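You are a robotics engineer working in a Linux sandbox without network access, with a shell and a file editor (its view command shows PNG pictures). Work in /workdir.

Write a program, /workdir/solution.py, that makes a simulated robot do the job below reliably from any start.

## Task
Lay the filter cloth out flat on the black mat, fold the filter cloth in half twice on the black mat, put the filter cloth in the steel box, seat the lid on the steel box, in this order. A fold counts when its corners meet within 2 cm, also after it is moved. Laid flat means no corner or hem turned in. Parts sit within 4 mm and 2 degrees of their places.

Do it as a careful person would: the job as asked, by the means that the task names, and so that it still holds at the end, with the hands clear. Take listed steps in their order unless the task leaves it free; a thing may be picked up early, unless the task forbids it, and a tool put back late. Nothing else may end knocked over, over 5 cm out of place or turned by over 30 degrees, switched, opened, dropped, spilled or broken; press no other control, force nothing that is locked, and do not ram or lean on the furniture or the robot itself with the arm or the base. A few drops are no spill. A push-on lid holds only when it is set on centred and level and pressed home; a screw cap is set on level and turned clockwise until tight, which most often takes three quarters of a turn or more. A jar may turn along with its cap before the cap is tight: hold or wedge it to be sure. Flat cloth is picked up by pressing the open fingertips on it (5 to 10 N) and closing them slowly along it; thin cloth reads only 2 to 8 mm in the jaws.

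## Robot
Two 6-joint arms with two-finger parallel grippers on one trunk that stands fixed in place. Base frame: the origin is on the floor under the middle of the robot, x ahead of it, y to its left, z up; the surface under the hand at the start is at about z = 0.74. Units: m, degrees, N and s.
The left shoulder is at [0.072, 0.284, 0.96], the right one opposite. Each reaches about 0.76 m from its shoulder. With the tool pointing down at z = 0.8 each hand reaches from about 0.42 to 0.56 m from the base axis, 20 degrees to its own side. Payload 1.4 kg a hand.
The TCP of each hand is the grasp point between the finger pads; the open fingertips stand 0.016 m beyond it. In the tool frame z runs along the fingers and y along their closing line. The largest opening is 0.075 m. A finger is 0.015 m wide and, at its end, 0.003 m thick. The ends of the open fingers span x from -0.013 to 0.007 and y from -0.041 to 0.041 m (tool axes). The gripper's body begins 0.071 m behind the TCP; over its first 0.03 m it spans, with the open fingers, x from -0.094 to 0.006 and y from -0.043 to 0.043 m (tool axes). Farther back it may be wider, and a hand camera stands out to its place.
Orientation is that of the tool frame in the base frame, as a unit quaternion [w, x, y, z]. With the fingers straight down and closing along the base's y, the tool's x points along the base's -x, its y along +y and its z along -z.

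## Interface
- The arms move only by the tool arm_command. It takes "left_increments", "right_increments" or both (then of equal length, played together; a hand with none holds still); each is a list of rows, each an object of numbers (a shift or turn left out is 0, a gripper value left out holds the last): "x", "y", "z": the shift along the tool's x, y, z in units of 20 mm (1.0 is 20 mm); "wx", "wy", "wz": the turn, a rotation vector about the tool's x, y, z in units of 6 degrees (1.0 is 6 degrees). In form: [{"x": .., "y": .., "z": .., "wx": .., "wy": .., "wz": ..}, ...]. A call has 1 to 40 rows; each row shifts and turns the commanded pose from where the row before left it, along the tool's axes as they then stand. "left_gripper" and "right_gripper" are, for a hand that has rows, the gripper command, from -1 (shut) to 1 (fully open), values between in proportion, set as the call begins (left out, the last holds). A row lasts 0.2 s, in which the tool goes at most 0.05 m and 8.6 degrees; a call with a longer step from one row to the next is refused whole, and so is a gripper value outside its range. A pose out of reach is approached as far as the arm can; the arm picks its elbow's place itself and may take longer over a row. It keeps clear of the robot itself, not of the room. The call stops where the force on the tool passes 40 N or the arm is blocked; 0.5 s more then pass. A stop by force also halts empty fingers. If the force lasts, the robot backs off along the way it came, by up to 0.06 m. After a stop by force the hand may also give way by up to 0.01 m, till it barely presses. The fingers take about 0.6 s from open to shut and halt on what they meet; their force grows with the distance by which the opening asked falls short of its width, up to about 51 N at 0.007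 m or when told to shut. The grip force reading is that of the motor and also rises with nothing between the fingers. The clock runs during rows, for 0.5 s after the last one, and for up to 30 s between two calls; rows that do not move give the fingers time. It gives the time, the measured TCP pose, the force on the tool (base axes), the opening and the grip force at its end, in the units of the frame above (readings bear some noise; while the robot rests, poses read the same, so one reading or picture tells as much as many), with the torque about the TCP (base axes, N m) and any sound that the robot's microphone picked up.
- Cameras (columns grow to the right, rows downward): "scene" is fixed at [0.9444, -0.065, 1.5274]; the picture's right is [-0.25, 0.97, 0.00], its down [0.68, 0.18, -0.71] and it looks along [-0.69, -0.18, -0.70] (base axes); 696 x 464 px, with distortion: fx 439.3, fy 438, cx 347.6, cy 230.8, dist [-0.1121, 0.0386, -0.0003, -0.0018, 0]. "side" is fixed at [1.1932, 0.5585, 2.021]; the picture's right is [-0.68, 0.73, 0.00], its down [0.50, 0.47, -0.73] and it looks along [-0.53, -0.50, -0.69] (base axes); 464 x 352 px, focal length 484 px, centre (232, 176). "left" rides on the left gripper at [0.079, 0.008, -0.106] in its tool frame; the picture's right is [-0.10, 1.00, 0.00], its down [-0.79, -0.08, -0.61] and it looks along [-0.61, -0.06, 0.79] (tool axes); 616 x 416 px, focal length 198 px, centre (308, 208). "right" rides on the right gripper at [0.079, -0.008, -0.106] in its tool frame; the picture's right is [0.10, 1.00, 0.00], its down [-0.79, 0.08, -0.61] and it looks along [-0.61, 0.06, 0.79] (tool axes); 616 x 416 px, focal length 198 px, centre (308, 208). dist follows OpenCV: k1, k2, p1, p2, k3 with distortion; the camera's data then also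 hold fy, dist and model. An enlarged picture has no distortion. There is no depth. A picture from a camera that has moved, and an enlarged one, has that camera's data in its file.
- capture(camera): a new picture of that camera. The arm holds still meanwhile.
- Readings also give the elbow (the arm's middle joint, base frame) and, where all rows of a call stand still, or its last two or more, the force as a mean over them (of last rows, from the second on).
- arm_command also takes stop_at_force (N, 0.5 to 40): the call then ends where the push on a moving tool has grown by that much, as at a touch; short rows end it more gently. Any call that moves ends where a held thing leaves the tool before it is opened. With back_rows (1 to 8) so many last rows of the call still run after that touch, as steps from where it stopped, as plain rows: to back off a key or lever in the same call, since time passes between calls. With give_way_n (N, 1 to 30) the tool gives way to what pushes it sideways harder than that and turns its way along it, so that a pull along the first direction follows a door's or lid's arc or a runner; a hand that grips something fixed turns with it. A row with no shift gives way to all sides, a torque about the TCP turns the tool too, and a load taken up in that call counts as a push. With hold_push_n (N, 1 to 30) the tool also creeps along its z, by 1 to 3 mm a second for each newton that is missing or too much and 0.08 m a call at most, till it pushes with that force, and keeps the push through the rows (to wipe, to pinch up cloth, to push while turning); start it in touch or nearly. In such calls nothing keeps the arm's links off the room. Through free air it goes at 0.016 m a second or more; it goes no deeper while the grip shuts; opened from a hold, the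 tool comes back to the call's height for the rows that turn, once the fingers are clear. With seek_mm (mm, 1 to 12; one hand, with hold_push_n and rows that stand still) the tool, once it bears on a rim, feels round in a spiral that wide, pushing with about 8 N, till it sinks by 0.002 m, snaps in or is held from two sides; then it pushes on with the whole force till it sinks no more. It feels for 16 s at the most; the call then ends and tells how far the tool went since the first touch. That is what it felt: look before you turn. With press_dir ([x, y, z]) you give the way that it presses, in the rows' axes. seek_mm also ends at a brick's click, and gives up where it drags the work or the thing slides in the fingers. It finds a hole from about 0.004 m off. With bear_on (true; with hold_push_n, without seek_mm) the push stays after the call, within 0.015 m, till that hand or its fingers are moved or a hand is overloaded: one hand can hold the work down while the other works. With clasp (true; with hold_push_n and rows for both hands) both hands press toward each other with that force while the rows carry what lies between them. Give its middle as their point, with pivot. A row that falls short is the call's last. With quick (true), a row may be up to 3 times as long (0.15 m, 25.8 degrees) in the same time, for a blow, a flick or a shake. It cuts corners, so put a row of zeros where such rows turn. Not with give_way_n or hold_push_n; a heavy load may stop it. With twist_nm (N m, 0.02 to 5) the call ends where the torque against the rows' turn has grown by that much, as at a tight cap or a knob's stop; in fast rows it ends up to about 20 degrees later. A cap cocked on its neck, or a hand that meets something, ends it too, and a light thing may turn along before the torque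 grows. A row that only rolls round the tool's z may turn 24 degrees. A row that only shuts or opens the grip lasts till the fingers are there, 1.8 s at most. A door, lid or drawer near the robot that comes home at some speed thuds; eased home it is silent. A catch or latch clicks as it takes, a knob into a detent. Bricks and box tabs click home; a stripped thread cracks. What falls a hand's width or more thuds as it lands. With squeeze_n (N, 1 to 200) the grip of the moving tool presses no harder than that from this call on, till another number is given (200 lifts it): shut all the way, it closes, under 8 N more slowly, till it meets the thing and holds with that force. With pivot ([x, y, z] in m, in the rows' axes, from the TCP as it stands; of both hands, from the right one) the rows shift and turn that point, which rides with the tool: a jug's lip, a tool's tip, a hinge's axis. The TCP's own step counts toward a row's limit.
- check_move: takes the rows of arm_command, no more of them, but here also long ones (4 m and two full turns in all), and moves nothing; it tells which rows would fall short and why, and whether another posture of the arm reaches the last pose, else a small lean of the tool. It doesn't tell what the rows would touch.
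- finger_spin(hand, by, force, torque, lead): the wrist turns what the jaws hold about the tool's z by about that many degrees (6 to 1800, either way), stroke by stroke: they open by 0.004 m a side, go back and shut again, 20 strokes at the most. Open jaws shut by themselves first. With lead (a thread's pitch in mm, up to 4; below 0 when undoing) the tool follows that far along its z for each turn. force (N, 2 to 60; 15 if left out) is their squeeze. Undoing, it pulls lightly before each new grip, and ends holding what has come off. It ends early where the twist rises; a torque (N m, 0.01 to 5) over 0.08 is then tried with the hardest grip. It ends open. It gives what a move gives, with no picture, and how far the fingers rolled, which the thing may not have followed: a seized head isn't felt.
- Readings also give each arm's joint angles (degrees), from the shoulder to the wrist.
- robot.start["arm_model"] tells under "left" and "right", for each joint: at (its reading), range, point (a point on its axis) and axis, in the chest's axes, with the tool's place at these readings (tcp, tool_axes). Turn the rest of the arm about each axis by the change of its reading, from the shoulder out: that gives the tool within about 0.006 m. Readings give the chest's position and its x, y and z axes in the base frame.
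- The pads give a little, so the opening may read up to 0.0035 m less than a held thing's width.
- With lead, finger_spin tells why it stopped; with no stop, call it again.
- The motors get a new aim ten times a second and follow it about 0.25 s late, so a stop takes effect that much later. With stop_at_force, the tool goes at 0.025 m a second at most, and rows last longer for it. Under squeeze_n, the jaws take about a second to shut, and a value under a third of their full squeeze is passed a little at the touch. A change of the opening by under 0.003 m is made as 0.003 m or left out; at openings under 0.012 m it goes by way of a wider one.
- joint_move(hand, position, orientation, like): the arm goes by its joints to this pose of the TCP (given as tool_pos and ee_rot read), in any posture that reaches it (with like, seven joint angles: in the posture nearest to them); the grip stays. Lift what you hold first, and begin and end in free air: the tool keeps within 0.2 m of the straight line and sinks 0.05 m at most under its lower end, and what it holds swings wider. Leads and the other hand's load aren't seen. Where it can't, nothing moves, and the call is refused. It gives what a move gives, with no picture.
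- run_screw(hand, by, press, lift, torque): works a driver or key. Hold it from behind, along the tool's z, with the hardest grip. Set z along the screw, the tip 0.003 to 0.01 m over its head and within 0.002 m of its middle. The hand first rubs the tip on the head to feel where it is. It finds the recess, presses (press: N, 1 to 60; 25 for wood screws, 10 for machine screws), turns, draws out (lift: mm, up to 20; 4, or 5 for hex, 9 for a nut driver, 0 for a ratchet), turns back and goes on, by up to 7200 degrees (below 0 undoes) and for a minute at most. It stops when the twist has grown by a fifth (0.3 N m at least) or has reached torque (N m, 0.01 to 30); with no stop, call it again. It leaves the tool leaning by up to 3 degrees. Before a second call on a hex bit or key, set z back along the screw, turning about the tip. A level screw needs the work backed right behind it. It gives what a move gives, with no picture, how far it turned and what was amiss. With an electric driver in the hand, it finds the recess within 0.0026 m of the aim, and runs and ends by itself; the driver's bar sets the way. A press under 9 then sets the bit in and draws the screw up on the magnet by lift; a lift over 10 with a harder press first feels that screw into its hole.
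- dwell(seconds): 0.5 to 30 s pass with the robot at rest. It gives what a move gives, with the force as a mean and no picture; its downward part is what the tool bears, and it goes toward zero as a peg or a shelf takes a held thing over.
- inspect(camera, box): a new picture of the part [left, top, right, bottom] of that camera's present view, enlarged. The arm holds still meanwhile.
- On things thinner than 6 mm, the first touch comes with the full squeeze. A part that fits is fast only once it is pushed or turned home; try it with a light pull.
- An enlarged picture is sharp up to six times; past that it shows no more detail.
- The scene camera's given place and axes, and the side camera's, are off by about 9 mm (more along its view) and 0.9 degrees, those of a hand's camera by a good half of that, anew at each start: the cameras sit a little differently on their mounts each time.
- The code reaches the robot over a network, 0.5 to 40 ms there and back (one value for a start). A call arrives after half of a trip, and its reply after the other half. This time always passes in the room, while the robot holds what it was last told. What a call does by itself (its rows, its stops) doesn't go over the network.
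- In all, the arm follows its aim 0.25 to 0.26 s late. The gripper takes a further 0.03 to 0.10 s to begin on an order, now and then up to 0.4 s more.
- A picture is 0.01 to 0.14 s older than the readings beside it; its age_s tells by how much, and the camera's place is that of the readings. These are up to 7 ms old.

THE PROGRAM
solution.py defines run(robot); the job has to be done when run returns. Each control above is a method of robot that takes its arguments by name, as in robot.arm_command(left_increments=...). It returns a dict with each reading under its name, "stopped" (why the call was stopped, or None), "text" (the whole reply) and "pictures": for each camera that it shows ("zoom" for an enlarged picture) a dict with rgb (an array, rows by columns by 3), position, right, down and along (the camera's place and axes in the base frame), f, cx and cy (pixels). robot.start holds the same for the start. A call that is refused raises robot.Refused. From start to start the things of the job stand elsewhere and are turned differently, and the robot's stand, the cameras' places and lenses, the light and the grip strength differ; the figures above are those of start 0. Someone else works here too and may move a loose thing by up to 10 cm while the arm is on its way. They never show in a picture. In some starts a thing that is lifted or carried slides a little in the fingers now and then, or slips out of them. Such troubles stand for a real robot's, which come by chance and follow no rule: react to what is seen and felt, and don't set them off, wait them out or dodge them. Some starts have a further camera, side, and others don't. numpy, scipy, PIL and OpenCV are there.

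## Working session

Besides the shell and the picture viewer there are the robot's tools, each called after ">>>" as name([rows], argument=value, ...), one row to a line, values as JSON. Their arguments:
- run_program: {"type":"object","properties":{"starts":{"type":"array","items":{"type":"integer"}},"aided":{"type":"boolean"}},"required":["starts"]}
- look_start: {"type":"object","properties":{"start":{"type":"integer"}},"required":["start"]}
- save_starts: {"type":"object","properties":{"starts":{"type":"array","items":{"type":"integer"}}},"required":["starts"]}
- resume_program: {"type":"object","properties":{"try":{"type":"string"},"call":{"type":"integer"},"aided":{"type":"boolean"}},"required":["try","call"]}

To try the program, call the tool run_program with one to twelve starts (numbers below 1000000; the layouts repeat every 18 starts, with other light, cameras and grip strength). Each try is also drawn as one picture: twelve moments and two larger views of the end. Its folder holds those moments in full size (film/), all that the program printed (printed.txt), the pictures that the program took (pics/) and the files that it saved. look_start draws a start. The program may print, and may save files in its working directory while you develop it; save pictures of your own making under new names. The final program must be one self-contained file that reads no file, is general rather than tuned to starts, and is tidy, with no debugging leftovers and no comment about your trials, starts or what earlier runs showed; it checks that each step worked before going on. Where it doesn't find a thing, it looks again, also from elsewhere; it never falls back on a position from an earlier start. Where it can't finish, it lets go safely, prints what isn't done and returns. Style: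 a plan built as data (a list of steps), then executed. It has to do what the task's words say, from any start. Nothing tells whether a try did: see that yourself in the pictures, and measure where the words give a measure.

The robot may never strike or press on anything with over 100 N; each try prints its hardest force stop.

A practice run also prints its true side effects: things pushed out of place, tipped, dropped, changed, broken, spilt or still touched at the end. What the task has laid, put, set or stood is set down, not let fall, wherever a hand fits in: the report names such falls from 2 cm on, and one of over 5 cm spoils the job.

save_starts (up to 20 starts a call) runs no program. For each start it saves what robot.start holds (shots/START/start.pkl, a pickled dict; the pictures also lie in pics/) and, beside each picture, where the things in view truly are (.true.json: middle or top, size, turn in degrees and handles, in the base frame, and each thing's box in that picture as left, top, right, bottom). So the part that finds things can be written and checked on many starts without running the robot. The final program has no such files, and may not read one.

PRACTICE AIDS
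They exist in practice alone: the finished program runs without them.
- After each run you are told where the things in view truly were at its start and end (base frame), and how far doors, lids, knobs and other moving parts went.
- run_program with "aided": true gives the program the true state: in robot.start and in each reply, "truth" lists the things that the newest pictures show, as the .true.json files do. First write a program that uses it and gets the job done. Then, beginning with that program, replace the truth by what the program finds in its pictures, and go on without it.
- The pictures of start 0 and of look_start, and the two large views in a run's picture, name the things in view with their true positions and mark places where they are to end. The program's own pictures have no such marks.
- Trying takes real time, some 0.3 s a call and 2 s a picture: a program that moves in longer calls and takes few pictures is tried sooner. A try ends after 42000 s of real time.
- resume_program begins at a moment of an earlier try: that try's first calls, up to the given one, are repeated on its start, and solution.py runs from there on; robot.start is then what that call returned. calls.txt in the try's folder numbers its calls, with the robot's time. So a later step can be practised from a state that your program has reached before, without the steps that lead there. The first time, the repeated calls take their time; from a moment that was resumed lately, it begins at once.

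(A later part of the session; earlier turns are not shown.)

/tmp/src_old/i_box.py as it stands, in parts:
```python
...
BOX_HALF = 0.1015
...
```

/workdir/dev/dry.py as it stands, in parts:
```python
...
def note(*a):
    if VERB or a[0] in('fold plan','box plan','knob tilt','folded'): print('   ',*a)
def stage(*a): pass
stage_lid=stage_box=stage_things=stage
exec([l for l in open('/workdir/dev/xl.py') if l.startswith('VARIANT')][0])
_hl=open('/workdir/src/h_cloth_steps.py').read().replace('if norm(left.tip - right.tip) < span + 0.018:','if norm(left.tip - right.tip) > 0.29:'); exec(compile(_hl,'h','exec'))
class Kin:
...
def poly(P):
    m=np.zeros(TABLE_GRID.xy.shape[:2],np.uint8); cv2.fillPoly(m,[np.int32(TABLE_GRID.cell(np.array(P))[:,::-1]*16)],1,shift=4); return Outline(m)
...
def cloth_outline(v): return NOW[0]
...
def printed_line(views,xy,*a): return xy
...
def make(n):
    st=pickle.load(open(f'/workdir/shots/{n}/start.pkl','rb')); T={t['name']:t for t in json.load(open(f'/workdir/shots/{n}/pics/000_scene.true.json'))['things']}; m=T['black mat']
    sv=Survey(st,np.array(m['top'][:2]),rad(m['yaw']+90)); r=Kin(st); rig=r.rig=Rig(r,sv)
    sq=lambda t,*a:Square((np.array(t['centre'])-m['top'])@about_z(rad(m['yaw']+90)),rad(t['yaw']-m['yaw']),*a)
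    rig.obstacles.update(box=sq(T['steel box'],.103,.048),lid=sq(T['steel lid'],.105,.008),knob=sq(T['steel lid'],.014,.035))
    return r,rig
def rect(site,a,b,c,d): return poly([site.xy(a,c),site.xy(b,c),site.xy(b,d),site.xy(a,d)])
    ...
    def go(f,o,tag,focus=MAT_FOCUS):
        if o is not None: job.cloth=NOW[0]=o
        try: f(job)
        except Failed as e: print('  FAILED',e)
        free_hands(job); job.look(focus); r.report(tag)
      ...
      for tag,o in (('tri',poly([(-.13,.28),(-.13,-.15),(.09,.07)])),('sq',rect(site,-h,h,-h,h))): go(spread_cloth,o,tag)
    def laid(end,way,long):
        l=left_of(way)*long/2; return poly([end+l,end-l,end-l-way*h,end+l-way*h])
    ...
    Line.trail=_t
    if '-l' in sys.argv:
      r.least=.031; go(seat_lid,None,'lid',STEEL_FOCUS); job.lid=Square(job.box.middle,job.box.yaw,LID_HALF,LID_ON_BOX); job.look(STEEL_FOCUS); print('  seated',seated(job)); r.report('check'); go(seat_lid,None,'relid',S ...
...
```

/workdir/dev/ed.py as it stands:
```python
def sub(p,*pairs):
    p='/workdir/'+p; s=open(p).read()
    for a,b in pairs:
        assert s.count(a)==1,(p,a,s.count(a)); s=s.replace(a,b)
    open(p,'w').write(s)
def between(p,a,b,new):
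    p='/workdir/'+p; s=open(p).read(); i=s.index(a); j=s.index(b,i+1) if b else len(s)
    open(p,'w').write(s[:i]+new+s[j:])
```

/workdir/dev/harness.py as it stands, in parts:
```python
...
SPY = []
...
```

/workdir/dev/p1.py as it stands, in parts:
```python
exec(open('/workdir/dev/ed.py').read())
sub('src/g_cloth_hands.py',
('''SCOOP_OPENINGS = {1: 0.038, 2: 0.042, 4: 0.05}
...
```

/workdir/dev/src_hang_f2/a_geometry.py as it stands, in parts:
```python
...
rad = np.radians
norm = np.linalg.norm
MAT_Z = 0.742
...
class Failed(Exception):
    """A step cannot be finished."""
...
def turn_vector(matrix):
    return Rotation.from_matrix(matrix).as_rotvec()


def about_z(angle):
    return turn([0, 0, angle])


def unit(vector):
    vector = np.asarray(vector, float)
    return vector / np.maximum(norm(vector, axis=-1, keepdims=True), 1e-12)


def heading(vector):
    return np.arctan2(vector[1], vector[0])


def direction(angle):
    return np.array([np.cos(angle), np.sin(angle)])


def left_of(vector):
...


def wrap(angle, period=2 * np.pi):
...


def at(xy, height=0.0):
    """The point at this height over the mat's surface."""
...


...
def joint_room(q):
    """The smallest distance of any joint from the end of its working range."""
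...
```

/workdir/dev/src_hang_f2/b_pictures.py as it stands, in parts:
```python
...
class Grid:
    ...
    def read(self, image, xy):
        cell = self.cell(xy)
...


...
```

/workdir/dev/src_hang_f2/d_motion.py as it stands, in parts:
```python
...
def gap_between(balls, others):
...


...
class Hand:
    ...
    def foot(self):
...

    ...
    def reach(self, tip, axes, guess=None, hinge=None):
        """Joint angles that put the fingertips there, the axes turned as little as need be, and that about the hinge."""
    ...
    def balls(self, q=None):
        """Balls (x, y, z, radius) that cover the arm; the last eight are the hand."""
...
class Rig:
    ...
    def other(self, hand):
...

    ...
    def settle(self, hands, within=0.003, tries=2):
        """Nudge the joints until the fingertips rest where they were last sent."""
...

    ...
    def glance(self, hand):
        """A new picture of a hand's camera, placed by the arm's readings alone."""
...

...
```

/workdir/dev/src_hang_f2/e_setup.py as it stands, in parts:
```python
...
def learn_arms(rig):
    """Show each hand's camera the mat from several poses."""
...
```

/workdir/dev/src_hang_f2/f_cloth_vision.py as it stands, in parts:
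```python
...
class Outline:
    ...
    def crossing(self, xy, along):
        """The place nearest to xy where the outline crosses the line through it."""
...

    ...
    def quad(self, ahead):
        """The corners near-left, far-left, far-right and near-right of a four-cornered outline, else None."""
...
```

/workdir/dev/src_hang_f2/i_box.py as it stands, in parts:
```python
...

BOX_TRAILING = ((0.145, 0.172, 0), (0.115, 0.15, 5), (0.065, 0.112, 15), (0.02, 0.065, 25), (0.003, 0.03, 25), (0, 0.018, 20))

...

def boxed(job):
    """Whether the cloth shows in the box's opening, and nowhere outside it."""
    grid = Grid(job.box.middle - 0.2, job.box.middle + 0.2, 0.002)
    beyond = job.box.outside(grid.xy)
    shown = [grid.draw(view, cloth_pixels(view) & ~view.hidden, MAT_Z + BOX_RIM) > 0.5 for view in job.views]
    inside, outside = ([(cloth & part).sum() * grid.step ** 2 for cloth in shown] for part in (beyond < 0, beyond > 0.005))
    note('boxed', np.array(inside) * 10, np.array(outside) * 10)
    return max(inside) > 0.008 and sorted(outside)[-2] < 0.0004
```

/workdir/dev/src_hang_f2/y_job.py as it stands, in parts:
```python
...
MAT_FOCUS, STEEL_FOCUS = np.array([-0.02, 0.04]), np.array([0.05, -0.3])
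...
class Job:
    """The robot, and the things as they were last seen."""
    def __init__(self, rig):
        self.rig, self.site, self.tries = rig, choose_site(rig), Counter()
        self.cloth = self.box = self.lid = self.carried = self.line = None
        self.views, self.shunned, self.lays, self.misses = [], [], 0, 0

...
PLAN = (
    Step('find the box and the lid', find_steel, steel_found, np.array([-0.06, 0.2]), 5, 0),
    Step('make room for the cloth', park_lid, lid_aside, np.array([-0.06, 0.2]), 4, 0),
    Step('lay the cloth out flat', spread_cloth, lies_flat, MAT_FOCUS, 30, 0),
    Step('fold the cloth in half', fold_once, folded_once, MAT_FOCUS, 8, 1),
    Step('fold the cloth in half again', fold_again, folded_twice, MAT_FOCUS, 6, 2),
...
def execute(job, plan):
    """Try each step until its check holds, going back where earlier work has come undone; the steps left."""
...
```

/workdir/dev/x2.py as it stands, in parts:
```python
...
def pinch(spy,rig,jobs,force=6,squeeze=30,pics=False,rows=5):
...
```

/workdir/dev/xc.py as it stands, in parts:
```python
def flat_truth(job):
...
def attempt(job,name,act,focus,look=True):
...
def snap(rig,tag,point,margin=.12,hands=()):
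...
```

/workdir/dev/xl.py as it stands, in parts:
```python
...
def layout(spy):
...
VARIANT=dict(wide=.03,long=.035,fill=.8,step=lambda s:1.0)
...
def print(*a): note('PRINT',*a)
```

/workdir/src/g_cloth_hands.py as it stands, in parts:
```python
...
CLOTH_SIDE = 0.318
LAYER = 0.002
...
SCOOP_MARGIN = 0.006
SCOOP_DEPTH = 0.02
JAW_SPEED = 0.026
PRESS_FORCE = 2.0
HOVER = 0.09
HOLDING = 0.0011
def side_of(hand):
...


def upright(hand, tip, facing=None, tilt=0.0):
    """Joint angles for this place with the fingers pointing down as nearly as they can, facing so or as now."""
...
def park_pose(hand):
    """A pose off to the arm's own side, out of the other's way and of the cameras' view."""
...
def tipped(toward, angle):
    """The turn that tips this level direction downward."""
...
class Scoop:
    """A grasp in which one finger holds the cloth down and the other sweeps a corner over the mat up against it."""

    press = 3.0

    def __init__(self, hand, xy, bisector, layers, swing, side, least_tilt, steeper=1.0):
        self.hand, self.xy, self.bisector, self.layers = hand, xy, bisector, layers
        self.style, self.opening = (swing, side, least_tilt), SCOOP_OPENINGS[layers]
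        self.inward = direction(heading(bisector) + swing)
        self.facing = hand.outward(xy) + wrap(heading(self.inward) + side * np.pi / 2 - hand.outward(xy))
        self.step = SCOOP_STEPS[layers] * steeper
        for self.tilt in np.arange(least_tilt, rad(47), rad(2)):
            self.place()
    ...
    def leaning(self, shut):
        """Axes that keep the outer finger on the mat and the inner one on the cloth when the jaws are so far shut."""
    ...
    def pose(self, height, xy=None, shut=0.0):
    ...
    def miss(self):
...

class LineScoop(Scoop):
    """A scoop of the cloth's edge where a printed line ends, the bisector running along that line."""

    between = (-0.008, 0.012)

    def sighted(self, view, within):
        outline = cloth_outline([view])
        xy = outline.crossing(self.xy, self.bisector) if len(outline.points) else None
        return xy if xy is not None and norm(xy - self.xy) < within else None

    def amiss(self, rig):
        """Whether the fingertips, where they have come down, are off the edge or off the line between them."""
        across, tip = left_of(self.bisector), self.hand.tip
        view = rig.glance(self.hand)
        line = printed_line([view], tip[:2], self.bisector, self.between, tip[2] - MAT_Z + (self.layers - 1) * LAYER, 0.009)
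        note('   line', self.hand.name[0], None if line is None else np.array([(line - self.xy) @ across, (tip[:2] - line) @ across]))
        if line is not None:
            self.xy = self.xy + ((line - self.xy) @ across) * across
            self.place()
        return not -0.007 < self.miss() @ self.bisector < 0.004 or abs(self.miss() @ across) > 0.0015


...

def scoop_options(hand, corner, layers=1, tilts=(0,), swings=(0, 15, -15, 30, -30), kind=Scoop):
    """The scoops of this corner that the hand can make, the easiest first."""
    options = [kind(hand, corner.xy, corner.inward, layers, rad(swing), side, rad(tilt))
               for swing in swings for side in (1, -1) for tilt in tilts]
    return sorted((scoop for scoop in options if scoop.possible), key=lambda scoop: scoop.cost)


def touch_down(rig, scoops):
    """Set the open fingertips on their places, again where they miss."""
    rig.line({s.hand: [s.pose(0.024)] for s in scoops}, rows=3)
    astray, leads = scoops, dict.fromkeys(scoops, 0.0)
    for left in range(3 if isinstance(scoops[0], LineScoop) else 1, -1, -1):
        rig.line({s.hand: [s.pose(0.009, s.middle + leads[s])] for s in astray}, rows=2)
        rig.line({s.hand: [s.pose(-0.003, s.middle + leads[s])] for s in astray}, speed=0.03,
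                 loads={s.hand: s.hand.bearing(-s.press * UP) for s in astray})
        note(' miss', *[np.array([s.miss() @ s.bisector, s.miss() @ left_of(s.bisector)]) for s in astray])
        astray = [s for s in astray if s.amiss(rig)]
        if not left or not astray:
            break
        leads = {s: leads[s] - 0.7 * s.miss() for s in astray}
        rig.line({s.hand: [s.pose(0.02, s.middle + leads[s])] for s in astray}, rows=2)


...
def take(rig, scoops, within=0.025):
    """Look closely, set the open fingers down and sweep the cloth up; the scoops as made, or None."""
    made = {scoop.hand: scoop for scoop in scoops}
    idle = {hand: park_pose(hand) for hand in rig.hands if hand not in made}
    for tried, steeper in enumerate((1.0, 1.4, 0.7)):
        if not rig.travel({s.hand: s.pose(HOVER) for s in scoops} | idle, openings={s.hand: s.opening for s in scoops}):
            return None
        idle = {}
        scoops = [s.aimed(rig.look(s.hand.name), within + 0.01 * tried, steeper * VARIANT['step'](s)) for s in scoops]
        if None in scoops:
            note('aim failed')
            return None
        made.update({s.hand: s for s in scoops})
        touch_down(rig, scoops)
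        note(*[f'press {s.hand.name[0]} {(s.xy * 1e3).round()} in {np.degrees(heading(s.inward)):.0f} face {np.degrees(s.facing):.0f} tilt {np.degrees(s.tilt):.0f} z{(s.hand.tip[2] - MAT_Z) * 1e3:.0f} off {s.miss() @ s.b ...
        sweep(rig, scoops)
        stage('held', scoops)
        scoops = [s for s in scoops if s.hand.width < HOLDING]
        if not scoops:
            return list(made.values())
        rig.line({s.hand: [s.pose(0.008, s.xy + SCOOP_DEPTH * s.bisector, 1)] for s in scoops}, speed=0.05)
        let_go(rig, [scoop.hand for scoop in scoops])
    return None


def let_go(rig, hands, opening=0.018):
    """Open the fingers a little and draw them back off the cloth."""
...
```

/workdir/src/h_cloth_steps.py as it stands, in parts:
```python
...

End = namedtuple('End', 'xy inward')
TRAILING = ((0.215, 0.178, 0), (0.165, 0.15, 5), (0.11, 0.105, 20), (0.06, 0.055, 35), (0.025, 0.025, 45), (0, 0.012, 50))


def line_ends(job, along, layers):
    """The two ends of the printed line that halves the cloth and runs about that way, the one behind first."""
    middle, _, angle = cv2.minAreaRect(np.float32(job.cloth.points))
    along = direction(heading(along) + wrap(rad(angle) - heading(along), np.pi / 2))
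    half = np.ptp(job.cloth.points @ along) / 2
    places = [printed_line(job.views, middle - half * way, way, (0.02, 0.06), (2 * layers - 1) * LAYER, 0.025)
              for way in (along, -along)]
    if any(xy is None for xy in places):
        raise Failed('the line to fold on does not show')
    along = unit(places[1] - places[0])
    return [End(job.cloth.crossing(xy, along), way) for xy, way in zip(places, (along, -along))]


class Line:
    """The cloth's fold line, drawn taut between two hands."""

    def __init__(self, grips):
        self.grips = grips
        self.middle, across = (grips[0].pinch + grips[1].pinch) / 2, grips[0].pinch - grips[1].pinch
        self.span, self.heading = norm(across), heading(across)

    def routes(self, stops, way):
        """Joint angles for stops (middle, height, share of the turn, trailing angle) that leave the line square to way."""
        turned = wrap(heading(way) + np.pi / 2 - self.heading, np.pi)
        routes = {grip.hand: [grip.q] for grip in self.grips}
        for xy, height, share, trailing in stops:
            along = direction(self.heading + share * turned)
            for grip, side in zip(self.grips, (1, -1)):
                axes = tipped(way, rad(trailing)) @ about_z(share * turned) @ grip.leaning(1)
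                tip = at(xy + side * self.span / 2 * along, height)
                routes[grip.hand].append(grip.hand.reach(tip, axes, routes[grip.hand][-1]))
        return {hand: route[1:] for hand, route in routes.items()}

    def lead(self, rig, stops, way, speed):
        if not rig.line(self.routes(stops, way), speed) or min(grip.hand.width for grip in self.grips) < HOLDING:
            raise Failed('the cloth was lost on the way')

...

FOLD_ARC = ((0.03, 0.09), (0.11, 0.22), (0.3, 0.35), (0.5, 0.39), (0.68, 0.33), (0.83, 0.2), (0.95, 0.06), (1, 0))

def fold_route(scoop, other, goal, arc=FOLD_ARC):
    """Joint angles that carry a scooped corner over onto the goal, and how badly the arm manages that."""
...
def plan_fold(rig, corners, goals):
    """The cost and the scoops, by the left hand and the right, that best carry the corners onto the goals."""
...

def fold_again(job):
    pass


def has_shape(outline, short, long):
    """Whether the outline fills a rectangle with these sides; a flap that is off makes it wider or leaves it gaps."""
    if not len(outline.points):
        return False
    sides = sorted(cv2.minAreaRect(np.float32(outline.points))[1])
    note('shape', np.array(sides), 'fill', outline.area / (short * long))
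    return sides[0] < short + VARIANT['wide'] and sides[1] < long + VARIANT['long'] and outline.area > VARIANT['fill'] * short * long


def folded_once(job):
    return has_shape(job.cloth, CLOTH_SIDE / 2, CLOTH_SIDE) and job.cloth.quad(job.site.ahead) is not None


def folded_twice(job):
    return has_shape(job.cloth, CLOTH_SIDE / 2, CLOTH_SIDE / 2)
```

```bash
cd /workdir && cat > dev/p2.py <<'EOF'
exec(open('/workdir/dev/ed.py').read())
between('src/g_cloth_hands.py','class LineScoop(Scoop):','def scoop_options','''class EdgeScoop(Scoop):
    """A scoop of a place on the cloth's edge, the bisector standing square to it."""

    def sighted(self, view, within):
        outline = cloth_outline([view])
        xy = outline.crossing(self.xy, self.bisector) if len(outline.points) else None
        return xy if xy is not None and norm(xy - self.xy) < within else None


class LinePinch(EdgeScoop):
    """A grasp in which both fingers press on the cloth, either side of a printed line's end, and gather it up."""

    press, aims = 7.0, 4

    def place(self):
        self.middle = self.pinch = self.xy + PINCH_INSET * self.bisector
        self.step = 0.0

    def amiss(self, rig):
        """Whether the fingertips, where they have come down, are off the edge or off the line between them."""
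        across, tip = left_of(self.bisector), self.hand.tip
        line = printed_line([rig.glance(self.hand)], tip[:2], self.bisector, (0.0, 0.02), tip[2] - MAT_Z, 0.009)
        note('   line', self.hand.name[0], None if line is None else np.array([(line - self.xy) @ across, (tip[:2] - line) @ across]))
        if line is not None:
            self.xy = self.xy + ((line - self.xy) @ across) * across
            self.place()
        return not -0.007 < self.miss() @ self.bisector < 0.004 or abs(self.miss() @ across) > 0.0015


''')
sub('src/g_cloth_hands.py',('    press = 3.0\n','    press, aims = 3.0, 2\n'),('SCOOP_DEPTH = 0.02\n','SCOOP_DEPTH = 0.02\nPINCH_INSET = 0.018\n'),
 ('    for left in range(3 if isinstance(scoops[0], LineScoop) else 1, -1, -1):','    for left in reversed(range(scoops[0].aims)):'))
EOF
python3 dev/p2.py
cat > dev/an48.py <<'EOF'
import sys; sys.argv=['x']; __name__='m'
exec(open('/workdir/dev/dry.py').read())
r,rig=make(5); L,R=rig.hands; cy=-(L.foot[1]+R.foot[1])/2; fx=L.foot[0]-.06
B=lambda x,y:np.array([fx+x,y-cy]); X=np.array([1.,0]); way=np.array([0,-1.])
for yc in (0,-.025):
 for tr_near,tr_far in ((1,1),(.5,1)):
  ends=[End(B(.31,0),X),End(B(.634,0),-X)]
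  gs=[[s for s in scoop_options(h,e,1,(t,),(90,),LinePinch) if abs(wrap(s.facing))<1][0] for h,e,t in zip(rig.hands,ends,(0,36))]
  print('yc',yc,[(round(np.degrees(s.tilt)),round(np.degrees(s.facing))) for s in gs],'gap',round(gap_between(*[g.balls for g in gs])*1e3))
  q=[g.q for g in gs]
  for back,hh,tr in ((.081,.07,0),(.14,.15,10),(.215,.178,25),(.165,.15,30),(.11,.105,35),(.06,.055,40),(.025,.025,45),(0,.012,50)):
    out=[]
    for k,(g,x,f) in enumerate(zip(gs,(.333,.621),(tr_near,tr_far))):
        tip=at(B(x,yc-.081)-back*way,hh); A=tipped(way,rad(tr*f))@g.leaning(1)
        q[k]=g.hand.reach(tip,A,q[k],np.array([1.,0,0])); p,a=g.hand.pose(q[k])
        out+=[f'err {norm(p-tip)*1e3:.1f} rot {np.degrees(turn_vector(a@A.T)).round()} room {np.degrees(joint_room(q[k])):.0f}']
    print('  ',back,*out,'gap',round(gap_between(L.balls(q[0]),R.balls(q[1]))*1e3))
EOF
python3 dev/an48.py
```

```text
yc 0 [(0, 0), (36, 0)] gap -8
   0.081 err 0.0 rot [ 0.  0. -0.] room 27 err 0.0 rot [ 3. -1.  0.] room 2 gap -19
   0.14 err 0.0 rot [0. 0. 0.] room 7 err 0.0 rot [13. -2.  0.] room 2 gap -13
   0.215 err 0.0 rot [-6. -1. -0.] room 2 err 0.0 rot [17. -3. -1.] room 2 gap 6
   0.165 err 0.0 rot [-11.  -1.  -0.] room 2 err 0.0 rot [ 1. -0. -0.] room 2 gap -12
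   0.11 err 0.0 rot [-16.  -1.  -0.] room 2 err 0.0 rot [ 0. -0. -0.] room 36 gap -8
   0.06 err 0.0 rot [-22.  -1.  -0.] room 2 err 0.0 rot [-0. -0.  0.] room 51 gap -5
   0.025 err 0.0 rot [-30.  -2.  -1.] room 2 err 0.0 rot [ 0. -0.  0.] room 53 gap -2
   0 err 0.0 rot [-39.  -2.  -1.] room 2 err 0.0 rot [-0. -0.  0.] room 49 gap 5
yc 0 [(0, 0), (36, 0)] gap -8
   0.081 err 0.0 rot [ 0.  0. -0.] room 27 err 0.0 rot [ 3. -1.  0.] room 2 gap -19
   0.14 err 0.0 rot [-0. -0.  0.] room 12 err 0.0 rot [13. -2.  0.] room 2 gap -2
   0.215 err 0.0 rot [-0. -0. -0.] room 6 err 0.0 rot [17. -3. -1.] room 2 gap 20
   0.165 err 0.0 rot [-0. -0.  0.] room 5 err 0.0 rot [ 1. -0. -0.] room 2 gap -6
   0.11 err 0.0 rot [-0. -0. -0.] room 3 err 0.0 rot [ 0. -0. -0.] room 36 gap -7
   0.06 err 0.0 rot [-3. -0. -0.] room 2 err 0.0 rot [-0. -0.  0.] room 51 gap -6
   0.025 err 0.0 rot [-9. -1. -0.] room 2 err 0.0 rot [ 0. -0.  0.] room 53 gap -2
   0 err 0.0 rot [-15.  -1.  -0.] room 2 err 0.0 rot [-0. -0.  0.] room 49 gap 5
yc -0.025 [(0, 0), (36, 0)] gap -8
   0.081 err 0.0 rot [ 0.  0. -0.] room 24 err 0.0 rot [-0.  0.  0.] room 9 gap -22
   0.14 err 0.0 rot [ 0.  0. -0.] room 4 err 0.0 rot [ 9. -1.  0.] room 2 gap -18
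   0.215 err 0.0 rot [-9. -1. -0.] room 2 err 0.0 rot [13. -2. -0.] room 2 gap 3
   0.165 err 0.0 rot [-14.  -1.  -0.] room 2 err 0.0 rot [ 0. -0. -0.] room 13 gap -9
   0.11 err 0.0 rot [-19.  -1.  -0.] room 2 err 0.0 rot [-0.  0. -0.] room 41 gap -6
   0.06 err 0.0 rot [-26.  -2.  -0.] room 2 err 0.0 rot [0. 0. 0.] room 54 gap -3
   0.025 err 0.0 rot [-34.  -2.  -1.] room 2 err 0.0 rot [-0. -0.  0.] room 53 gap 3
   0 err 0.0 rot [-44.  -3.  -1.] room 3 err 0.0 rot [-0.  0.  0.] room 47 gap 15
yc -0.025 [(0, 0), (36, 0)] gap -8
   0.081 err 0.0 rot [ 0.  0. -0.] room 24 err 0.0 rot [-0.  0.  0.] room 9 gap -22
   0.14 err 0.0 rot [-0. -0. -0.] room 10 err 0.0 rot [ 9. -1.  0.] room 2 gap -11
   0.215 err 0.0 rot [0. 0. 0.] room 4 err 0.0 rot [13. -2. -0.] room 2 gap 13
   0.165 err 0.0 rot [-0. -0. -0.] room 2 err 0.0 rot [ 0. -0. -0.] room 13 gap -9
   0.11 err 0.0 rot [-3. -0. -0.] room 2 err 0.0 rot [-0.  0. -0.] room 41 gap -6
   0.06 err 0.0 rot [-7. -0. -0.] room 2 err 0.0 rot [0. 0. 0.] room 54 gap -3
   0.025 err 0.0 rot [-13.  -1.  -0.] room 2 err 0.0 rot [-0. -0.  0.] room 53 gap 3
   0 err 0.0 rot [-20.  -1.  -0.] room 2 err 0.0 rot [-0.  0.  0.] room 47 gap 15
```

```bash
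cd /workdir && cat > dev/an48.py <<'EOF'
import sys; sys.argv=['x']; __name__='m'
exec(open('/workdir/dev/dry.py').read())
r,rig=make(5); L,R=rig.hands; cy=-(L.foot[1]+R.foot[1])/2; fx=L.foot[0]-.06
B=lambda x,y:np.array([fx+x,y-cy]); X=np.array([1.,0])
for mirror in (1,-1):
 hands=rig.hands[::mirror]
 for sgn,yc,tn,tr_near,tr_far in ((-1,0,16,0,1),(-1,0,20,0,1),(-1,0,20,.3,1),(-1,0,20,-.3,1),(1,0,16,1,-.5),(1,-.025,16,1,-.5),(1,-.025,10,1,-.5)):
  way=np.array([0,sgn*1.*mirror]); yc*=mirror
  ends=[End(B(.315,0),X),End(B(.639,0),-X)]
  try: gs=[[s for s in scoop_options(h,e,1,(t,),(90,),LinePinch) if abs(wrap(s.facing))<1][0] for h,e,t in zip(hands,ends,(tn,36))]
  except IndexError: print('no grip',tn); continue
  print('far',hands[1].name,'way',way[1],'yc',yc,'trail',tr_near,[(round(np.degrees(s.tilt)),round(np.degrees(s.facing))) for s in gs],'gap',round(gap_between(*[g.balls for g in gs])*1e3))
  q=[g.q for g in gs]; rows=[]
  for back,hh,tr in ((.081,.07,0),(.14,.15,10),(.215,.178,25),(.165,.15,30),(.11,.105,35),(.06,.055,40),(.025,.025,45),(0,.012,50)):
    out=[]
    for k,(g,x,f) in enumerate(zip(gs,(.333,.621),(tr_near,tr_far))):
        tip=at(B(x,yc)+(.081-back)*way,hh); A=tipped(way,rad(tr*f))@g.leaning(1)
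        q[k]=g.hand.reach(tip,A,q[k],np.array([1.,0,0])); p,a=g.hand.pose(q[k])
        out+=[np.degrees(np.arctan2(-a[:2,2]@way,-a[2,2])),np.degrees(np.arctan2(a[0,2],np.hypot(*a[1:,2])))]
    rows.append(out+[gap_between(hands[0].balls(q[0]),hands[1].balls(q[1]))*1e3])
  for nm,row in zip(('near trail','near pitch','far trail','far pitch','gap'),np.array(rows).T): print('     ',nm.ljust(11),row.round().astype(int))
EOF
python3 dev/an48.py
```

```text
far right way -1.0 yc 0 trail 0 [(16, 0), (38, 0)] gap 3
      near trail  [0 0 0 0 0 0 0 0]
      near pitch  [16 16 16 16 16 16 16 16]
      far trail   [ 1 21 41 30 35 40 45 50]
      far pitch   [38 39 40 38 38 38 38 38]
      gap         [-11  30  72  54  50  46  44  44]
far right way -1.0 yc 0 trail 0 [(20, 0), (38, 0)] gap 7
      near trail  [0 0 0 0 0 0 0 0]
      near pitch  [20 20 20 20 20 20 20 20]
      far trail   [ 1 21 41 30 35 40 45 50]
      far pitch   [38 39 40 38 38 38 38 38]
      gap         [-7 36 79 62 55 51 50 50]
far right way -1.0 yc 0 trail 0.3 [(20, 0), (38, 0)] gap 7
      near trail  [ 0  3  8  9 10 12 14 15]
      near pitch  [20 20 20 20 20 20 20 20]
      far trail   [ 1 21 41 30 35 40 45 50]
      far pitch   [38 39 40 38 38 38 38 38]
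      gap         [-7 27 66 33 26 24 23 21]
far right way -1.0 yc 0 trail -0.3 [(20, 0), (38, 0)] gap 7
      near trail  [  0  -3  -7  -9 -10 -12 -13 -15]
      near pitch  [20 20 20 20 20 20 20 20]
      far trail   [ 1 21 41 30 35 40 45 50]
      far pitch   [38 39 40 38 38 38 38 38]
      gap         [-7 46 83 77 80 84 88 91]
far right way 1.0 yc 0 trail 1 [(16, 0), (38, 0)] gap 3
      near trail  [ 0 10 25 30 35 40 45 50]
      near pitch  [16 16 16 16 16 16 16 16]
      far trail   [ -1  -5 -13 -15 -18 -20 -22 -25]
      far pitch   [38 38 38 38 38 38 38 38]
      gap         [-11   6  45  73  77  81  86  90]
far right way 1.0 yc -0.025 trail 1 [(16, 0), (38, 0)] gap 3
      near trail  [ 0 10 25 30 35 40 45 50]
      near pitch  [16 16 16 16 16 16 16 16]
      far trail   [  0  -5 -12 -15 -17 -20 -22 -25]
      far pitch   [38 38 38 38 38 38 38 38]
      gap         [-11   2  39  73  77  81  86  90]
far right way 1.0 yc -0.025 trail 1 [(10, 0), (38, 0)] gap -7
      near trail  [ 0 10 25 30 35 40 45 50]
      near pitch  [10 10 10 10 10 10 10 10]
      far trail   [  0  -5 -12 -15 -17 -20 -22 -25]
      far pitch   [38 38 38 38 38 38 38 38]
      gap         [-17  -8  33  61  65  70  75  80]
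far left way 1.0 yc 0 trail 0 [(16, 0), (38, 0)] gap 3
      near trail  [0 0 0 0 0 0 0 0]
      near pitch  [16 16 16 16 16 16 16 16]
      far trail   [ 1 21 41 30 35 40 45 50]
      far pitch   [38 39 40 38 38 38 38 38]
      gap         [-11  30  72  54  50  46  44  44]
far left way 1.0 yc 0 trail 0 [(20, 0), (38, 0)] gap 7
      near trail  [0 0 0 0 0 0 0 0]
      near pitch  [20 20 20 20 20 20 20 20]
      far trail   [ 1 21 41 30 35 40 45 50]
      far pitch   [38 39 40 38 38 38 38 38]
      gap         [-7 36 79 62 55 51 50 50]
far left way 1.0 yc 0 trail 0.3 [(20, 0), (38, 0)] gap 7
      near trail  [ 0  3  7  9 11 12 13 15]
      near pitch  [20 20 20 20 20 20 20 20]
      far trail   [ 1 21 41 30 35 40 45 50]
      far pitch   [38 39 40 38 38 38 38 38]
      gap         [-7 27 66 33 26 24 23 21]
far left way 1.0 yc 0 trail -0.3 [(20, 0), (38, 0)] gap 7
      near trail  [  0  -3  -8  -9 -10 -12 -13 -15]
      near pitch  [20 20 20 20 20 20 20 20]
      far trail   [ 1 21 41 30 35 40 45 50]
      far pitch   [38 39 40 38 38 38 38 38]
      gap         [-7 46 83 77 80 84 88 91]
far left way -1.0 yc 0 trail 1 [(16, 0), (38, 0)] gap 3
      near trail  [ 0 10 25 30 35 40 45 50]
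      near pitch  [16 16 16 16 16 16 16 16]
      far trail   [ -1  -5 -13 -15 -18 -20 -22 -25]
      far pitch   [38 38 38 38 38 38 38 38]
      gap         [-11   6  45  73  77  81  86  90]
far left way -1.0 yc 0.025 trail 1 [(16, 0), (38, 0)] gap 3
      near trail  [ 0 10 25 30 35 40 45 50]
      near pitch  [16 16 16 16 16 16 16 16]
      far trail   [  0  -5 -12 -15 -17 -20 -22 -25]
      far pitch   [38 38 38 38 38 38 38 38]
      gap         [-11   2  39  73  77  81  86  90]
far left way -1.0 yc 0.025 trail 1 [(10, 0), (38, 0)] gap -7
      near trail  [ 0 10 25 30 35 40 45 50]
      near pitch  [10 10 10 10 10 10 10 10]
      far trail   [  0  -5 -12 -15 -17 -20 -22 -25]
      far pitch   [38 38 38 38 38 38 38 38]
      gap         [-17  -8  33  61  65  70  75  80]
```

```bash
cd /workdir && ls runs | tail -30 | tr '\n' ' '; grep -h "hanging" runs/024_start*/notes.txt | cut -c1-200 | head -24
```

```text
020_start5 020_start7 020_start8 021_start1 021_start10 021_start12 021_start13 021_start14 021_start15 021_start17 021_start2 021_start4 021_start5 021_start7 021_start8 022_start1 023_start2 024_start1 024_start10 024_start12 024_start13 024_start14 024_start15 024_start17 024_start2 024_start4 024_start5 024_start7 024_start8 025_start17 [155 190s]    hanging tips z [177, 154] span 0.299 w [18, 61] corners(fwd,left,z) [[-16, 172, 38], [16, 171, 31], [-21, -149, 6], [24, -148, 17]] D [32, 46, 319, 323, 323, 324]
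[170 210s]    hanging tips z [177, 171] span 0.300 w [22, 18] corners(fwd,left,z) [[-16, 154, 38], [4, 166, 29], [-22, -157, 22], [2, -149, 37]] D [25, 29, 303, 311, 315, 324]
[227 268s]    hanging tips z [203, 188] span 0.120 w [22, 19] corners(fwd,left,z) [[-51, 96, 69], [-2, 90, 60], [20, 108, 106], [40, 66, 44]] D [50, 51, 54, 78, 81, 99]
[233 279s]    hanging tips z [179, 184] span 0.117 w [22, 19] corners(fwd,left,z) [[-35, 80, 41], [0, 70, 35], [26, 95, 70], [31, 60, 18]] D [36, 37, 50, 62, 69, 72]
[239 290s]    hanging tips z [174, 182] span 0.116 w [22, 19] corners(fwd,left,z) [[-36, 83, 40], [-6, 73, 27], [20, 99, 72], [23, 58, 10]] D [34, 36, 58, 66, 70, 74]
[245 300s]    hanging tips z [167, 178] span 0.117 w [22, 19] corners(fwd,left,z) [[-31, 78, 31], [9, 68, 21], [23, 96, 63], [34, 54, 5]] D [33, 42, 52, 66, 72, 74]
[251 311s]    hanging tips z [177, 180] span 0.119 w [22, 19] corners(fwd,left,z) [[-33, 85, 34], [-11, 73, 27], [15, 93, 66], [22, 56, 10]] D [25, 41, 51, 58, 66, 68]
[139 167s]    hanging tips z [177, 165] span 0.295 w [21, 24] corners(fwd,left,z) [[-9, 162, 34], [14, 160, 45], [5, -156, 25], [7, -150, 15]] D [11, 25, 312, 313, 317, 318]
[118 149s]    hanging tips z [178, 169] span 0.297 w [20, 24] corners(fwd,left,z) [[-35, 142, 45], [5, 164, 29], [-7, -163, 24], [19, -156, 30]] D [28, 49, 303, 307, 320, 328]
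[152 196s]    hanging tips z [178, 184] span 0.295 w [64, 16] corners(fwd,left,z) [[-9, 164, 29], [17, 153, 29], [1, -153, 27], [6, -169, 34]] D [18, 28, 307, 318, 322, 333]
[208 256s]    hanging tips z [177, 176] span 0.121 w [20, 20] corners(fwd,left,z) [[-29, 81, 33], [-18, 30, 7], [49, 70, 31], [9, -32, 9]] D [58, 68, 79, 82, 112, 122]
[214 267s]    hanging tips z [181, 184] span 0.118 w [20, 20] corners(fwd,left,z) [[-77, 8, 1], [-18, 78, 35], [37, 66, 33], [-60, -78, 1]] D [56, 88, 98, 131, 166, 176]
[220 278s]    hanging tips z [183, 178] span 0.121 w [20, 20] corners(fwd,left,z) [[-13, 87, 37], [39, 72, 36], [-75, -2, 1], [-67, -99, 1]] D [54, 97, 114, 140, 197, 204]
[226 289s]    hanging tips z [178, 182] span 0.119 w [20, 20] corners(fwd,left,z) [[-69, 0, 1], [-16, 79, 33], [38, 66, 32], [-37, -126, 1]] D [56, 100, 129, 130, 208, 209]
[232 300s]    hanging tips z [181, 182] span 0.120 w [20, 20] corners(fwd,left,z) [[-21, 87, 39], [37, 66, 34], [-5, -148, 3], [3, -3, 1]] D [62, 83, 101, 145, 220, 238]
[160 200s]    hanging tips z [178, 168] span 0.300 w [18, 23] corners(fwd,left,z) [[-11, 166, 29], [19, 160, 35], [-12, -150, 27], [1, -157, 28]] D [14, 31, 311, 316, 318, 323]
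[203 248s]    hanging tips z [157, 166] span 0.129 w [20, 20] corners(fwd,left,z) [[-43, 74, 27], [28, 61, 5], [-87, -45, 1], [-31, -15, 1]] D [64, 76, 94, 96, 129, 156]
[209 259s]    hanging tips z [185, 169] span 0.124 w [20, 20] corners(fwd,left,z) [[-63, 56, 18], [-9, 60, 3], [-90, -48, 1], [-42, -86, 1]] D [56, 61, 109, 135, 145, 149]
[215 270s]    hanging tips z [177, 183] span 0.126 w [20, 20] corners(fwd,left,z) [[-21, 74, 41], [-4, 80, 37], [-83, -74, 1], [-20, -95, 1]] D [18, 66, 166, 174, 176, 178]
[221 280s]    hanging tips z [182, 175] span 0.131 w [20, 20] corners(fwd,left,z) [[-29, 94, 51], [20, 88, 34], [-21, -65, 1], [3, -105, 1]] D [47, 52, 162, 167, 197, 208]
[227 291s]    hanging tips z [171, 182] span 0.128 w [20, 20] corners(fwd,left,z) [[-34, 68, 31], [0, 56, 14], [-89, -91, 1], [-15, -92, 1]] D [39, 74, 150, 164, 171, 173]
[178 215s]    hanging tips z [179, 170] span 0.295 w [17, 21] corners(fwd,left,z) [[-10, 163, 32], [-9, 170, 31], [-39, -155, 34], [34, -143, 30]] D [7, 74, 308, 315, 319, 326]
[180 226s]    hanging tips z [175, 166] span 0.302 w [19, 23] corners(fwd,left,z) [[-9, 168, 30], [6, 166, 31], [0, -157, 29], [1, -155, 18]] D [11, 14, 321, 323, 324, 325]
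[213 260s]    hanging tips z [183, 184] span 0.130 w [23, 19] corners(fwd,left,z) [[-43, 83, 42], [-38, 73, 32], [0, 99, 63], [7, 88, 39]] D [15, 27, 48, 50, 50, 56]
```

```bash
cd /workdir && cat > dev/p3.py <<'EOF'
exec(open('/workdir/dev/ed.py').read())
between('src/h_cloth_steps.py',"End = namedtuple('End'","FOLD_ARC =",'''End = namedtuple('End', 'xy inward')
FOLDING_NEAR = 0.258
HANG_HEIGHT = 0.178
TRAILING = ((0.235, 0.168, 0, 45), (0.195, 0.147, 0, 38), (0.14, 0.125, 0, 35), (0.08, 0.08, 5, 40), (0.025, 0.03, 8, 45),
            (0, 0.012, 10, 50))


def line_ends(job, along):
    """The two ends of the printed line that halves the cloth and runs about that way, the one behind first."""
    middle, _, angle = cv2.minAreaRect(np.float32(job.cloth.points))
    along = direction(heading(along) + wrap(rad(angle) - heading(along), np.pi / 2))
    half = np.ptp(job.cloth.points @ along) / 2
    places = [printed_line(job.views, middle - half * way, way, (0.02, 0.06), LAYER, 0.025) for way in (along, -along)]
    if any(xy is None for xy in places):
        raise Failed('the line to fold on does not show')
    along = unit(places[1] - places[0])
    return [End(job.cloth.crossing(xy, along), way) for xy, way in zip(places, (along, -along))]


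def pinch_line(rig, hand, end, ahead, tilt):
    """Pinch the cloth up at this end of the line, the fingers pointing ahead by this tilt at least."""
    options = [pinch for pinch in scoop_options(hand, end, 1, (tilt,), (90,), LinePinch) if direction(pinch.facing) @ ahead > 0]
    made = options and take(rig, options, 0.015)
    if not made:
        raise Failed('the line cannot be taken')
    return made[0]


def lead_line(rig, grips, way, stops, speed):
    """Lead the pinches through stops that give each its place, its height and how far it points against the way."""
    routes = {grip.hand: [grip.hand.q] for grip in grips}
    for stop in stops:
        for grip, (xy, height, trailing) in zip(grips, stop):
            axes = tipped(way, rad(trailing)) @ about_z(wrap(heading(way) - heading(grip.inward), np.pi)) @ grip.axes
            routes[grip.hand].append(grip.hand.reach(at(xy, height), axes, routes[grip.hand][-1], np.r_[left_of(way), 0]))
    if not rig.line({hand: route[1:] for hand, route in routes.items()}, speed) or min(hand.width for hand in routes) < HOLDING:
        raise Failed('the cloth was lost on the way')


def fold_once(job):
    """Lift the cloth by its middle line, so that both halves hang from it, and lay them down on one side."""
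    rig, ahead = job.rig, job.site.ahead
    near_end, far_end = line_ends(job, ahead)
    far_hand = min(rig.hands, key=lambda hand: norm(far_end.xy - hand.foot[:2]))
    way = side_of(far_hand) * job.site.left
    far = pinch_line(rig, far_hand, far_end, ahead, 36)
    lead_line(rig, [far], way, [[(far.pinch, 0.018, 35)]], 0.1)
    grips = [pinch_line(rig, rig.other(far_hand), near_end, ahead, 16), far]
    start = np.array([grip.pinch for grip in grips])
    end = (rig.left.foot + rig.right.foot)[:2] / 2 + (FOLDING_NEAR + CLOTH_SIDE / 2) * ahead + CLOTH_SIDE / 4 * way
    halves = np.outer([-0.5, 0.5], ahead)
    top = end - TRAILING[0][0] * way + norm(start[1] - start[0]) * halves
    lead_line(rig, grips, way, [zip(start + share * (top - start), [rise * HANG_HEIGHT] * 2, (-10, 38))
                                for share, rise in ((0.05, 0.4), (0.25, 0.8), (0.5, 1), (0.9, 1))], 0.16)
    lead_line(rig, grips, way, [zip(top + 0.02 * halves, [TRAILING[0][1]] * 2, TRAILING[0][2:])], 0.05)
    span = (far.hand.tip - grips[0].hand.tip)[:2] @ ahead + 0.004
    note('  span', np.array([norm(start[1] - start[0]), span]))
    stage('hanging', grips, 0.17)
    lead_line(rig, grips, way, [zip(end - back * way + span * halves, [height] * 2, trailing)
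                                for back, height, *trailing in TRAILING[1:]], 0.12)
    stage('laid', grips, 0.17)
    let_go(rig, rig.hands)


''')
sub('src/h_cloth_steps.py',('''def fold_again(job):
    pass
''','''def fold_again(job):
    """Scoop up the two far corners and carry them over onto the near ones."""
    rig = job.rig
    near_left, far_left, far_right, near_right = job.cloth.quad(job.site.ahead)
    goals = (near_left.xy, near_right.xy)
    cost, scoops = plan_fold(rig, (far_left, far_right), goals)
    note('fold plan', float(cost), *goals)
    scoops = scoops and take(rig, scoops, 0.02)
    if not scoops:
        raise Failed('the corners cannot be taken')
    routes = {s.hand: fold_route(s, t, goal)[0] for s, t, goal in zip(scoops, scoops[::-1], goals)}
    for part in (slice(0, 2), slice(2, 6), slice(6, None)):
        if not rig.line({hand: route[part] for hand, route in routes.items()}, speed=0.12):
            raise Failed('a corner was lost on the way')
        stage_fold(part.start, scoops)
    rig.settle(rig.hands)
    stage_fold('end', scoops)
    let_go(rig, rig.hands)
'''))
sub('src/g_cloth_hands.py',("idle = {hand: park_pose(hand) for hand in rig.hands if hand not in made}","idle = {hand: park_pose(hand) for hand in rig.hands if hand not in made and hand.opening}"))
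between('src/i_box.py','BOX_TRAILING =','def boxed','''BOX_TRAILING = ((0.27, 0.135, 0), (0.19, 0.13, 10), (0.12, 0.11, 20), (0.06, 0.075, 22), (0.015, 0.04, 18), (0, 0.02, 12))


def box_cloth(job):
    """Scoop the folded cloth up by the middle of its last fold, and trail it over the rim into the box."""
    rig, box, hand = job.rig, job.box, job.rig.right
    _, far_left, far_right, _ = job.cloth.quad(job.site.ahead)
    inward = left_of(unit(far_left.xy - far_right.xy))
    edge = End(job.cloth.crossing((far_left.xy + far_right.xy) / 2, inward), inward)
    options = [scoop for scoop in scoop_options(hand, edge, 4, (0,), (0,), EdgeScoop) if scoop.facing > 0]
    made = options and take(rig, options, 0.02)
    if not made:
        raise Failed('the folded cloth cannot be taken')
    scoop, way = made[0], direction(box.yaw - np.pi / 2)
    end = box.middle + (BOX_HALF - 0.03) * way
    yaw = wrap(heading(way) - heading(-inward))
    stops = [(scoop.pinch + 0.02 * inward, 0.07, 0, 0), (scoop.pinch + 0.07 * inward, 0.135, 0.1, 0)]
    stops += [(end - back * way, height, 1, trailing) for back, height, trailing in BOX_TRAILING]
    route = [hand.q]
    for xy, height, share, trailing in stops:
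        route.append(hand.reach(at(xy, height), tipped(way, rad(trailing)) @ about_z(share * yaw) @ scoop.axes, route[-1]))
    for part in (slice(1, 4), slice(4, 6), slice(6, None)):
        if not rig.line({hand: route[part]}, speed=0.12):
            raise Failed('the cloth was lost on the way')
        stage_fold(part.start, [scoop])
    rig.grip({hand: 0.022})
    rig.line({hand: [upright(hand, at(hand.tip[:2] + 0.004 * way, height)) for height in (0.06, 0.13)]}, speed=0.1)


''')
sub('src/y_job.py',('self.carried = self.line = None','self.carried = None'))
sub('dev/dry.py',('stage_lid=stage_box=stage_things=stage','stage_lid=stage_box=stage_things=stage_fold=stage'))
between('dev/dry.py',"    def laid(end,way,long):","    if '-l' in sys.argv:",'''    go(fold_once,rect(site,-h,h,-h,h),'fold1'); c=(rig.left.foot+rig.right.foot)[:2]/2+[FOLDING_NEAR,0]
    go(fold_again,poly(c+np.array([(0,-.081),(.324,-.081),(.324,.081),(0,.081)])),'fold2')
    go(box_cloth,poly(c+np.array([(0,-.081),(.16,-.081),(.16,.081),(0,.081)])),'box',STEEL_FOCUS)
''')
EOF
python3 dev/p3.py && python3 dev/dry.py 1 2 3 5 7 8 9 10 12 13
```

```text
1 [0.034 0.025]
  start t=3 {}
  fold1 t=63 {}
    fold plan 3.0597447309561545 [-0.112  0.151] [-0.112 -0.011]
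  fold2 t=94 {}
  box t=124 {'box': (9, 'grip/box_cloth [0, 20] [-33.  27. 120.  27.  11.  32.]')}
  cpu 10
2 [-0.041  0.025]
  start t=3 {}
  fold1 t=63 {}
    fold plan 3.058750370046993 [-0.212  0.151] [-0.212 -0.011]
  fold2 t=94 {}
  box t=123 {'box': (9, 'box_cloth/go [0, 20] [-25.  41.  94.  37.  10.  25.]')}
  cpu 11
3 [-0.041  0.025]
  start t=3 {}
    knob tilt 44
  park t=28 {'crowdr': (-10, 'leave_knob/set_down 34 [-11.  77.  37.  27.  11.  19.]'), 'box': (3, 'leave_knob/set_down [21, 18] [-11.  77.  37.  27.  11.  19.]')}
  aside True
  fold1 t=88 {}
    fold plan 3.0590969582575767 [-0.212  0.151] [-0.212 -0.011]
  fold2 t=119 {}
  box t=149 {'box': (9, 'box_cloth/go [0, 20] [-25.  41.  94.  37.  10.  25.]')}
  cpu 12
5 [-0.016  0.025]
  start t=4 {}
  fold1 t=64 {}
    fold plan 2.8842225922561804 [-0.162  0.101] [-0.162 -0.061]
  fold2 t=95 {'box': (10, 'let_go/fold_again [21, 18] [ 22.  28. 152. -34.  42. 111.]')}
  box t=125 {'box': (9, 'box_cloth/go [0, 20] [-21.  30. 115.  28.  10.  21.]')}
  cpu 11
7 [0.034 0.025]
  start t=3 {}
  fold1 t=63 {}
    fold plan 7.239748377249796 [-0.112  0.051] [-0.112 -0.111]
  fold2 t=96 {'box': (10, 'fold_again/go [21, 18] [ 17.  27. 140. -29.  52.  64.]')}
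  box t=126 {'box': (9, 'box_cloth/go [0, 20] [-16.  19. 132.  20.   9.  15.]')}
  cpu 11
8 [-0.016  0.025]
  start t=3 {}
  fold1 t=63 {}
    fold plan 6.311434120730532 [-0.162  0.051] [-0.162 -0.111]
  fold2 t=95 {'crowdr': (-7, 'fold_again/go 26 [ 14.  34. 122.   5.  63.  73.]'), 'box': (9, 'fold_again/go [21, 17] [ 14.  34. 122.   5.  63.  73.]')}
  box t=125 {'box': (9, 'box_cloth/go [0, 20] [-13.  27. 120.  24.   8.  13.]')}
  cpu 13
9 [-0.041  0.025]
  start t=3 {}
  fold1 t=64 {}
    fold plan 9.349970518270897 [-0.212  0.051] [-0.212 -0.111]
  fold2 t=96 {'crowdr': (-4, 'fold_again/go 34 [ 11.  34. 133. -28.  71. 102.]'), 'box': (9, 'fold_again/go [21, 18] [ 11.  34. 133. -28.  71. 102.]')}
  box t=126 {'box': (9, 'box_cloth/go [0, 20] [-12.  35. 105.  30.   8.  11.]')}
  cpu 11
10 [0.034 0.025]
  start t=3 {}
  fold1 t=63 {}
    fold plan 7.241707346733975 [-0.112  0.051] [-0.112 -0.111]
  fold2 t=96 {'box': (10, 'fold_again/go [21, 18] [ 17.  26. 140. -31.  52.  64.]')}
  box t=126 {'box': (9, 'box_cloth/go [0, 20] [-16.  19. 132.  20.   9.  15.]')}
  cpu 13
12 [-0.016  0.025]
  start t=3 {}
  fold1 t=63 {}
    fold plan 2.8318291866313863 [-0.162  0.101] [-0.162 -0.061]
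  fold2 t=95 {'box': (10, 'let_go/fold_again [21, 18] [ 22.  28. 152. -34.  42. 111.]')}
  box t=125 {'box': (9, 'box_cloth/go [0, 20] [-21.  30. 115.  27.  10.  21.]')}
  cpu 13
13 [-0.016  0.025]
  start t=3 {}
  fold1 t=63 {}
    fold plan 2.8459145693004855 [-0.162  0.101] [-0.162 -0.061]
  fold2 t=95 {'box': (10, 'let_go/fold_again [21, 18] [ 22.  28. 151. -34.  42. 111.]')}
  box t=125 {'box': (9, 'box_cloth/go [0, 20] [-21.  30. 115.  28.  10.  21.]')}
  cpu 13
```

```bash
cd /workdir && python3 - <<'EOF'
exec(open('/workdir/dev/ed.py').read())
sub('src/h_cloth_steps.py',('''    end = (rig.left.foot + rig.right.foot)[:2] / 2 + (FOLDING_NEAR + CLOTH_SIDE / 2) * ahead + CLOTH_SIDE / 4 * way
''','''    end = folding_place(job) + CLOTH_SIDE / 4 * way
'''),('''def fold_once(job):''','''def folding_place(job):
    """Where the middle of the cloth is to lie once folded: ahead between the arms, and clear of the box."""
    ahead, left = job.site.ahead, job.site.left
    place = (job.rig.left.foot + job.rig.right.foot)[:2] / 2 + (FOLDING_NEAR + CLOTH_SIDE / 2) * ahead
    return place + np.clip(0.305 - (place - job.box.middle) @ left, 0, 0.03) * left


def fold_once(job):'''))
sub('dev/dry.py',("c=(rig.left.foot+rig.right.foot)[:2]/2+[FOLDING_NEAR,0]","c=folding_place(job)-[CLOTH_SIDE/2,0]"))
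EOF
cat > dev/x17.py <<'EOF'
def stage_fold(tag,scoops):
    rig=SPY[0].rig; snap(rig,tag,np.mean([s.hand.tip for s in scoops],0)*[1,1,0]+[0,0,MAT_Z+.03],.2,[s.hand for s in scoops])
def experiment(spy,rig,resumed):
    global TIME_LIMIT
    TIME_LIMIT=215
    n=layout(spy); rng=np.random.default_rng(n)
    VARIANT.update(step=lambda s: rng.choice({1:(.62,1,1.4),2:(.87,1.07),4:(1,)}[s.layers])); note(n)
    learn_arms(rig); job=Job(rig)
    if execute(job,PLAN[:2]+(PLAN[2]._replace(check=flat_truth),)): return
    if not attempt(job,'fold the cloth in half',fold_once,MAT_FOCUS) and not (flat_truth(job) and attempt(job,'fold the cloth in half',fold_once,MAT_FOCUS)): return
    note('folded_once',folded_once(job))
    if not attempt(job,'fold the cloth in half again',fold_again,MAT_FOCUS): return
    note('folded_twice',folded_twice(job))
    attempt(job,'put the cloth in the box',box_cloth,STEEL_FOCUS); note('boxed',boxed(job))
EOF
python3 dev/dry.py 7 8 9 && python3 dev/build.py dev/x17.py
```

```text
7 [0.034 0.025]
  start t=3 {}
  fold1 t=63 {}
    fold plan 8.412962093973904 [-0.112  0.069] [-0.112 -0.093]
  fold2 t=97 {'crowdr': (-10, 'fold_again/go 34 [ 16.  36. 140. -33.  62. 111.]'), 'box': (3, 'fold_again/go [21, 18] [ 16.  36. 140. -33.  62. 111.]')}
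  box t=127 {'box': (8, 'box_cloth/go [0, 20] [-17.  17. 136.  15.  10.  15.]')}
  cpu 12
8 [-0.016  0.025]
  start t=3 {}
  fold1 t=63 {}
    fold plan 5.725132420310078 [-0.162  0.069] [-0.162 -0.093]
  fold2 t=96 {'box': (11, 'fold_again/go [21, 18] [ 14.  36. 107.  -8.  54.  44.]')}
  box t=125 {'box': (8, 'box_cloth/go [0, 20] [-14.  25. 124.  19.  10.  13.]')}
  cpu 14
9 [-0.041  0.025]
  start t=3 {}
  fold1 t=64 {}
    fold plan 10.06118451083336 [-0.212  0.069] [-0.212 -0.093]
  fold2 t=96 {'crowdr': (-6, 'fold_again/go 32 [ 12.  51. 106.   4.  73. -11.]'), 'box': (7, 'fold_again/go [21, 16] [ 12.  51. 106.   4.  73. -11.]')}
  box t=126 {'box': (8, 'box_cloth/go [0, 20] [-12.  33. 110.  24.   9.  11.]')}
  cpu 12
```

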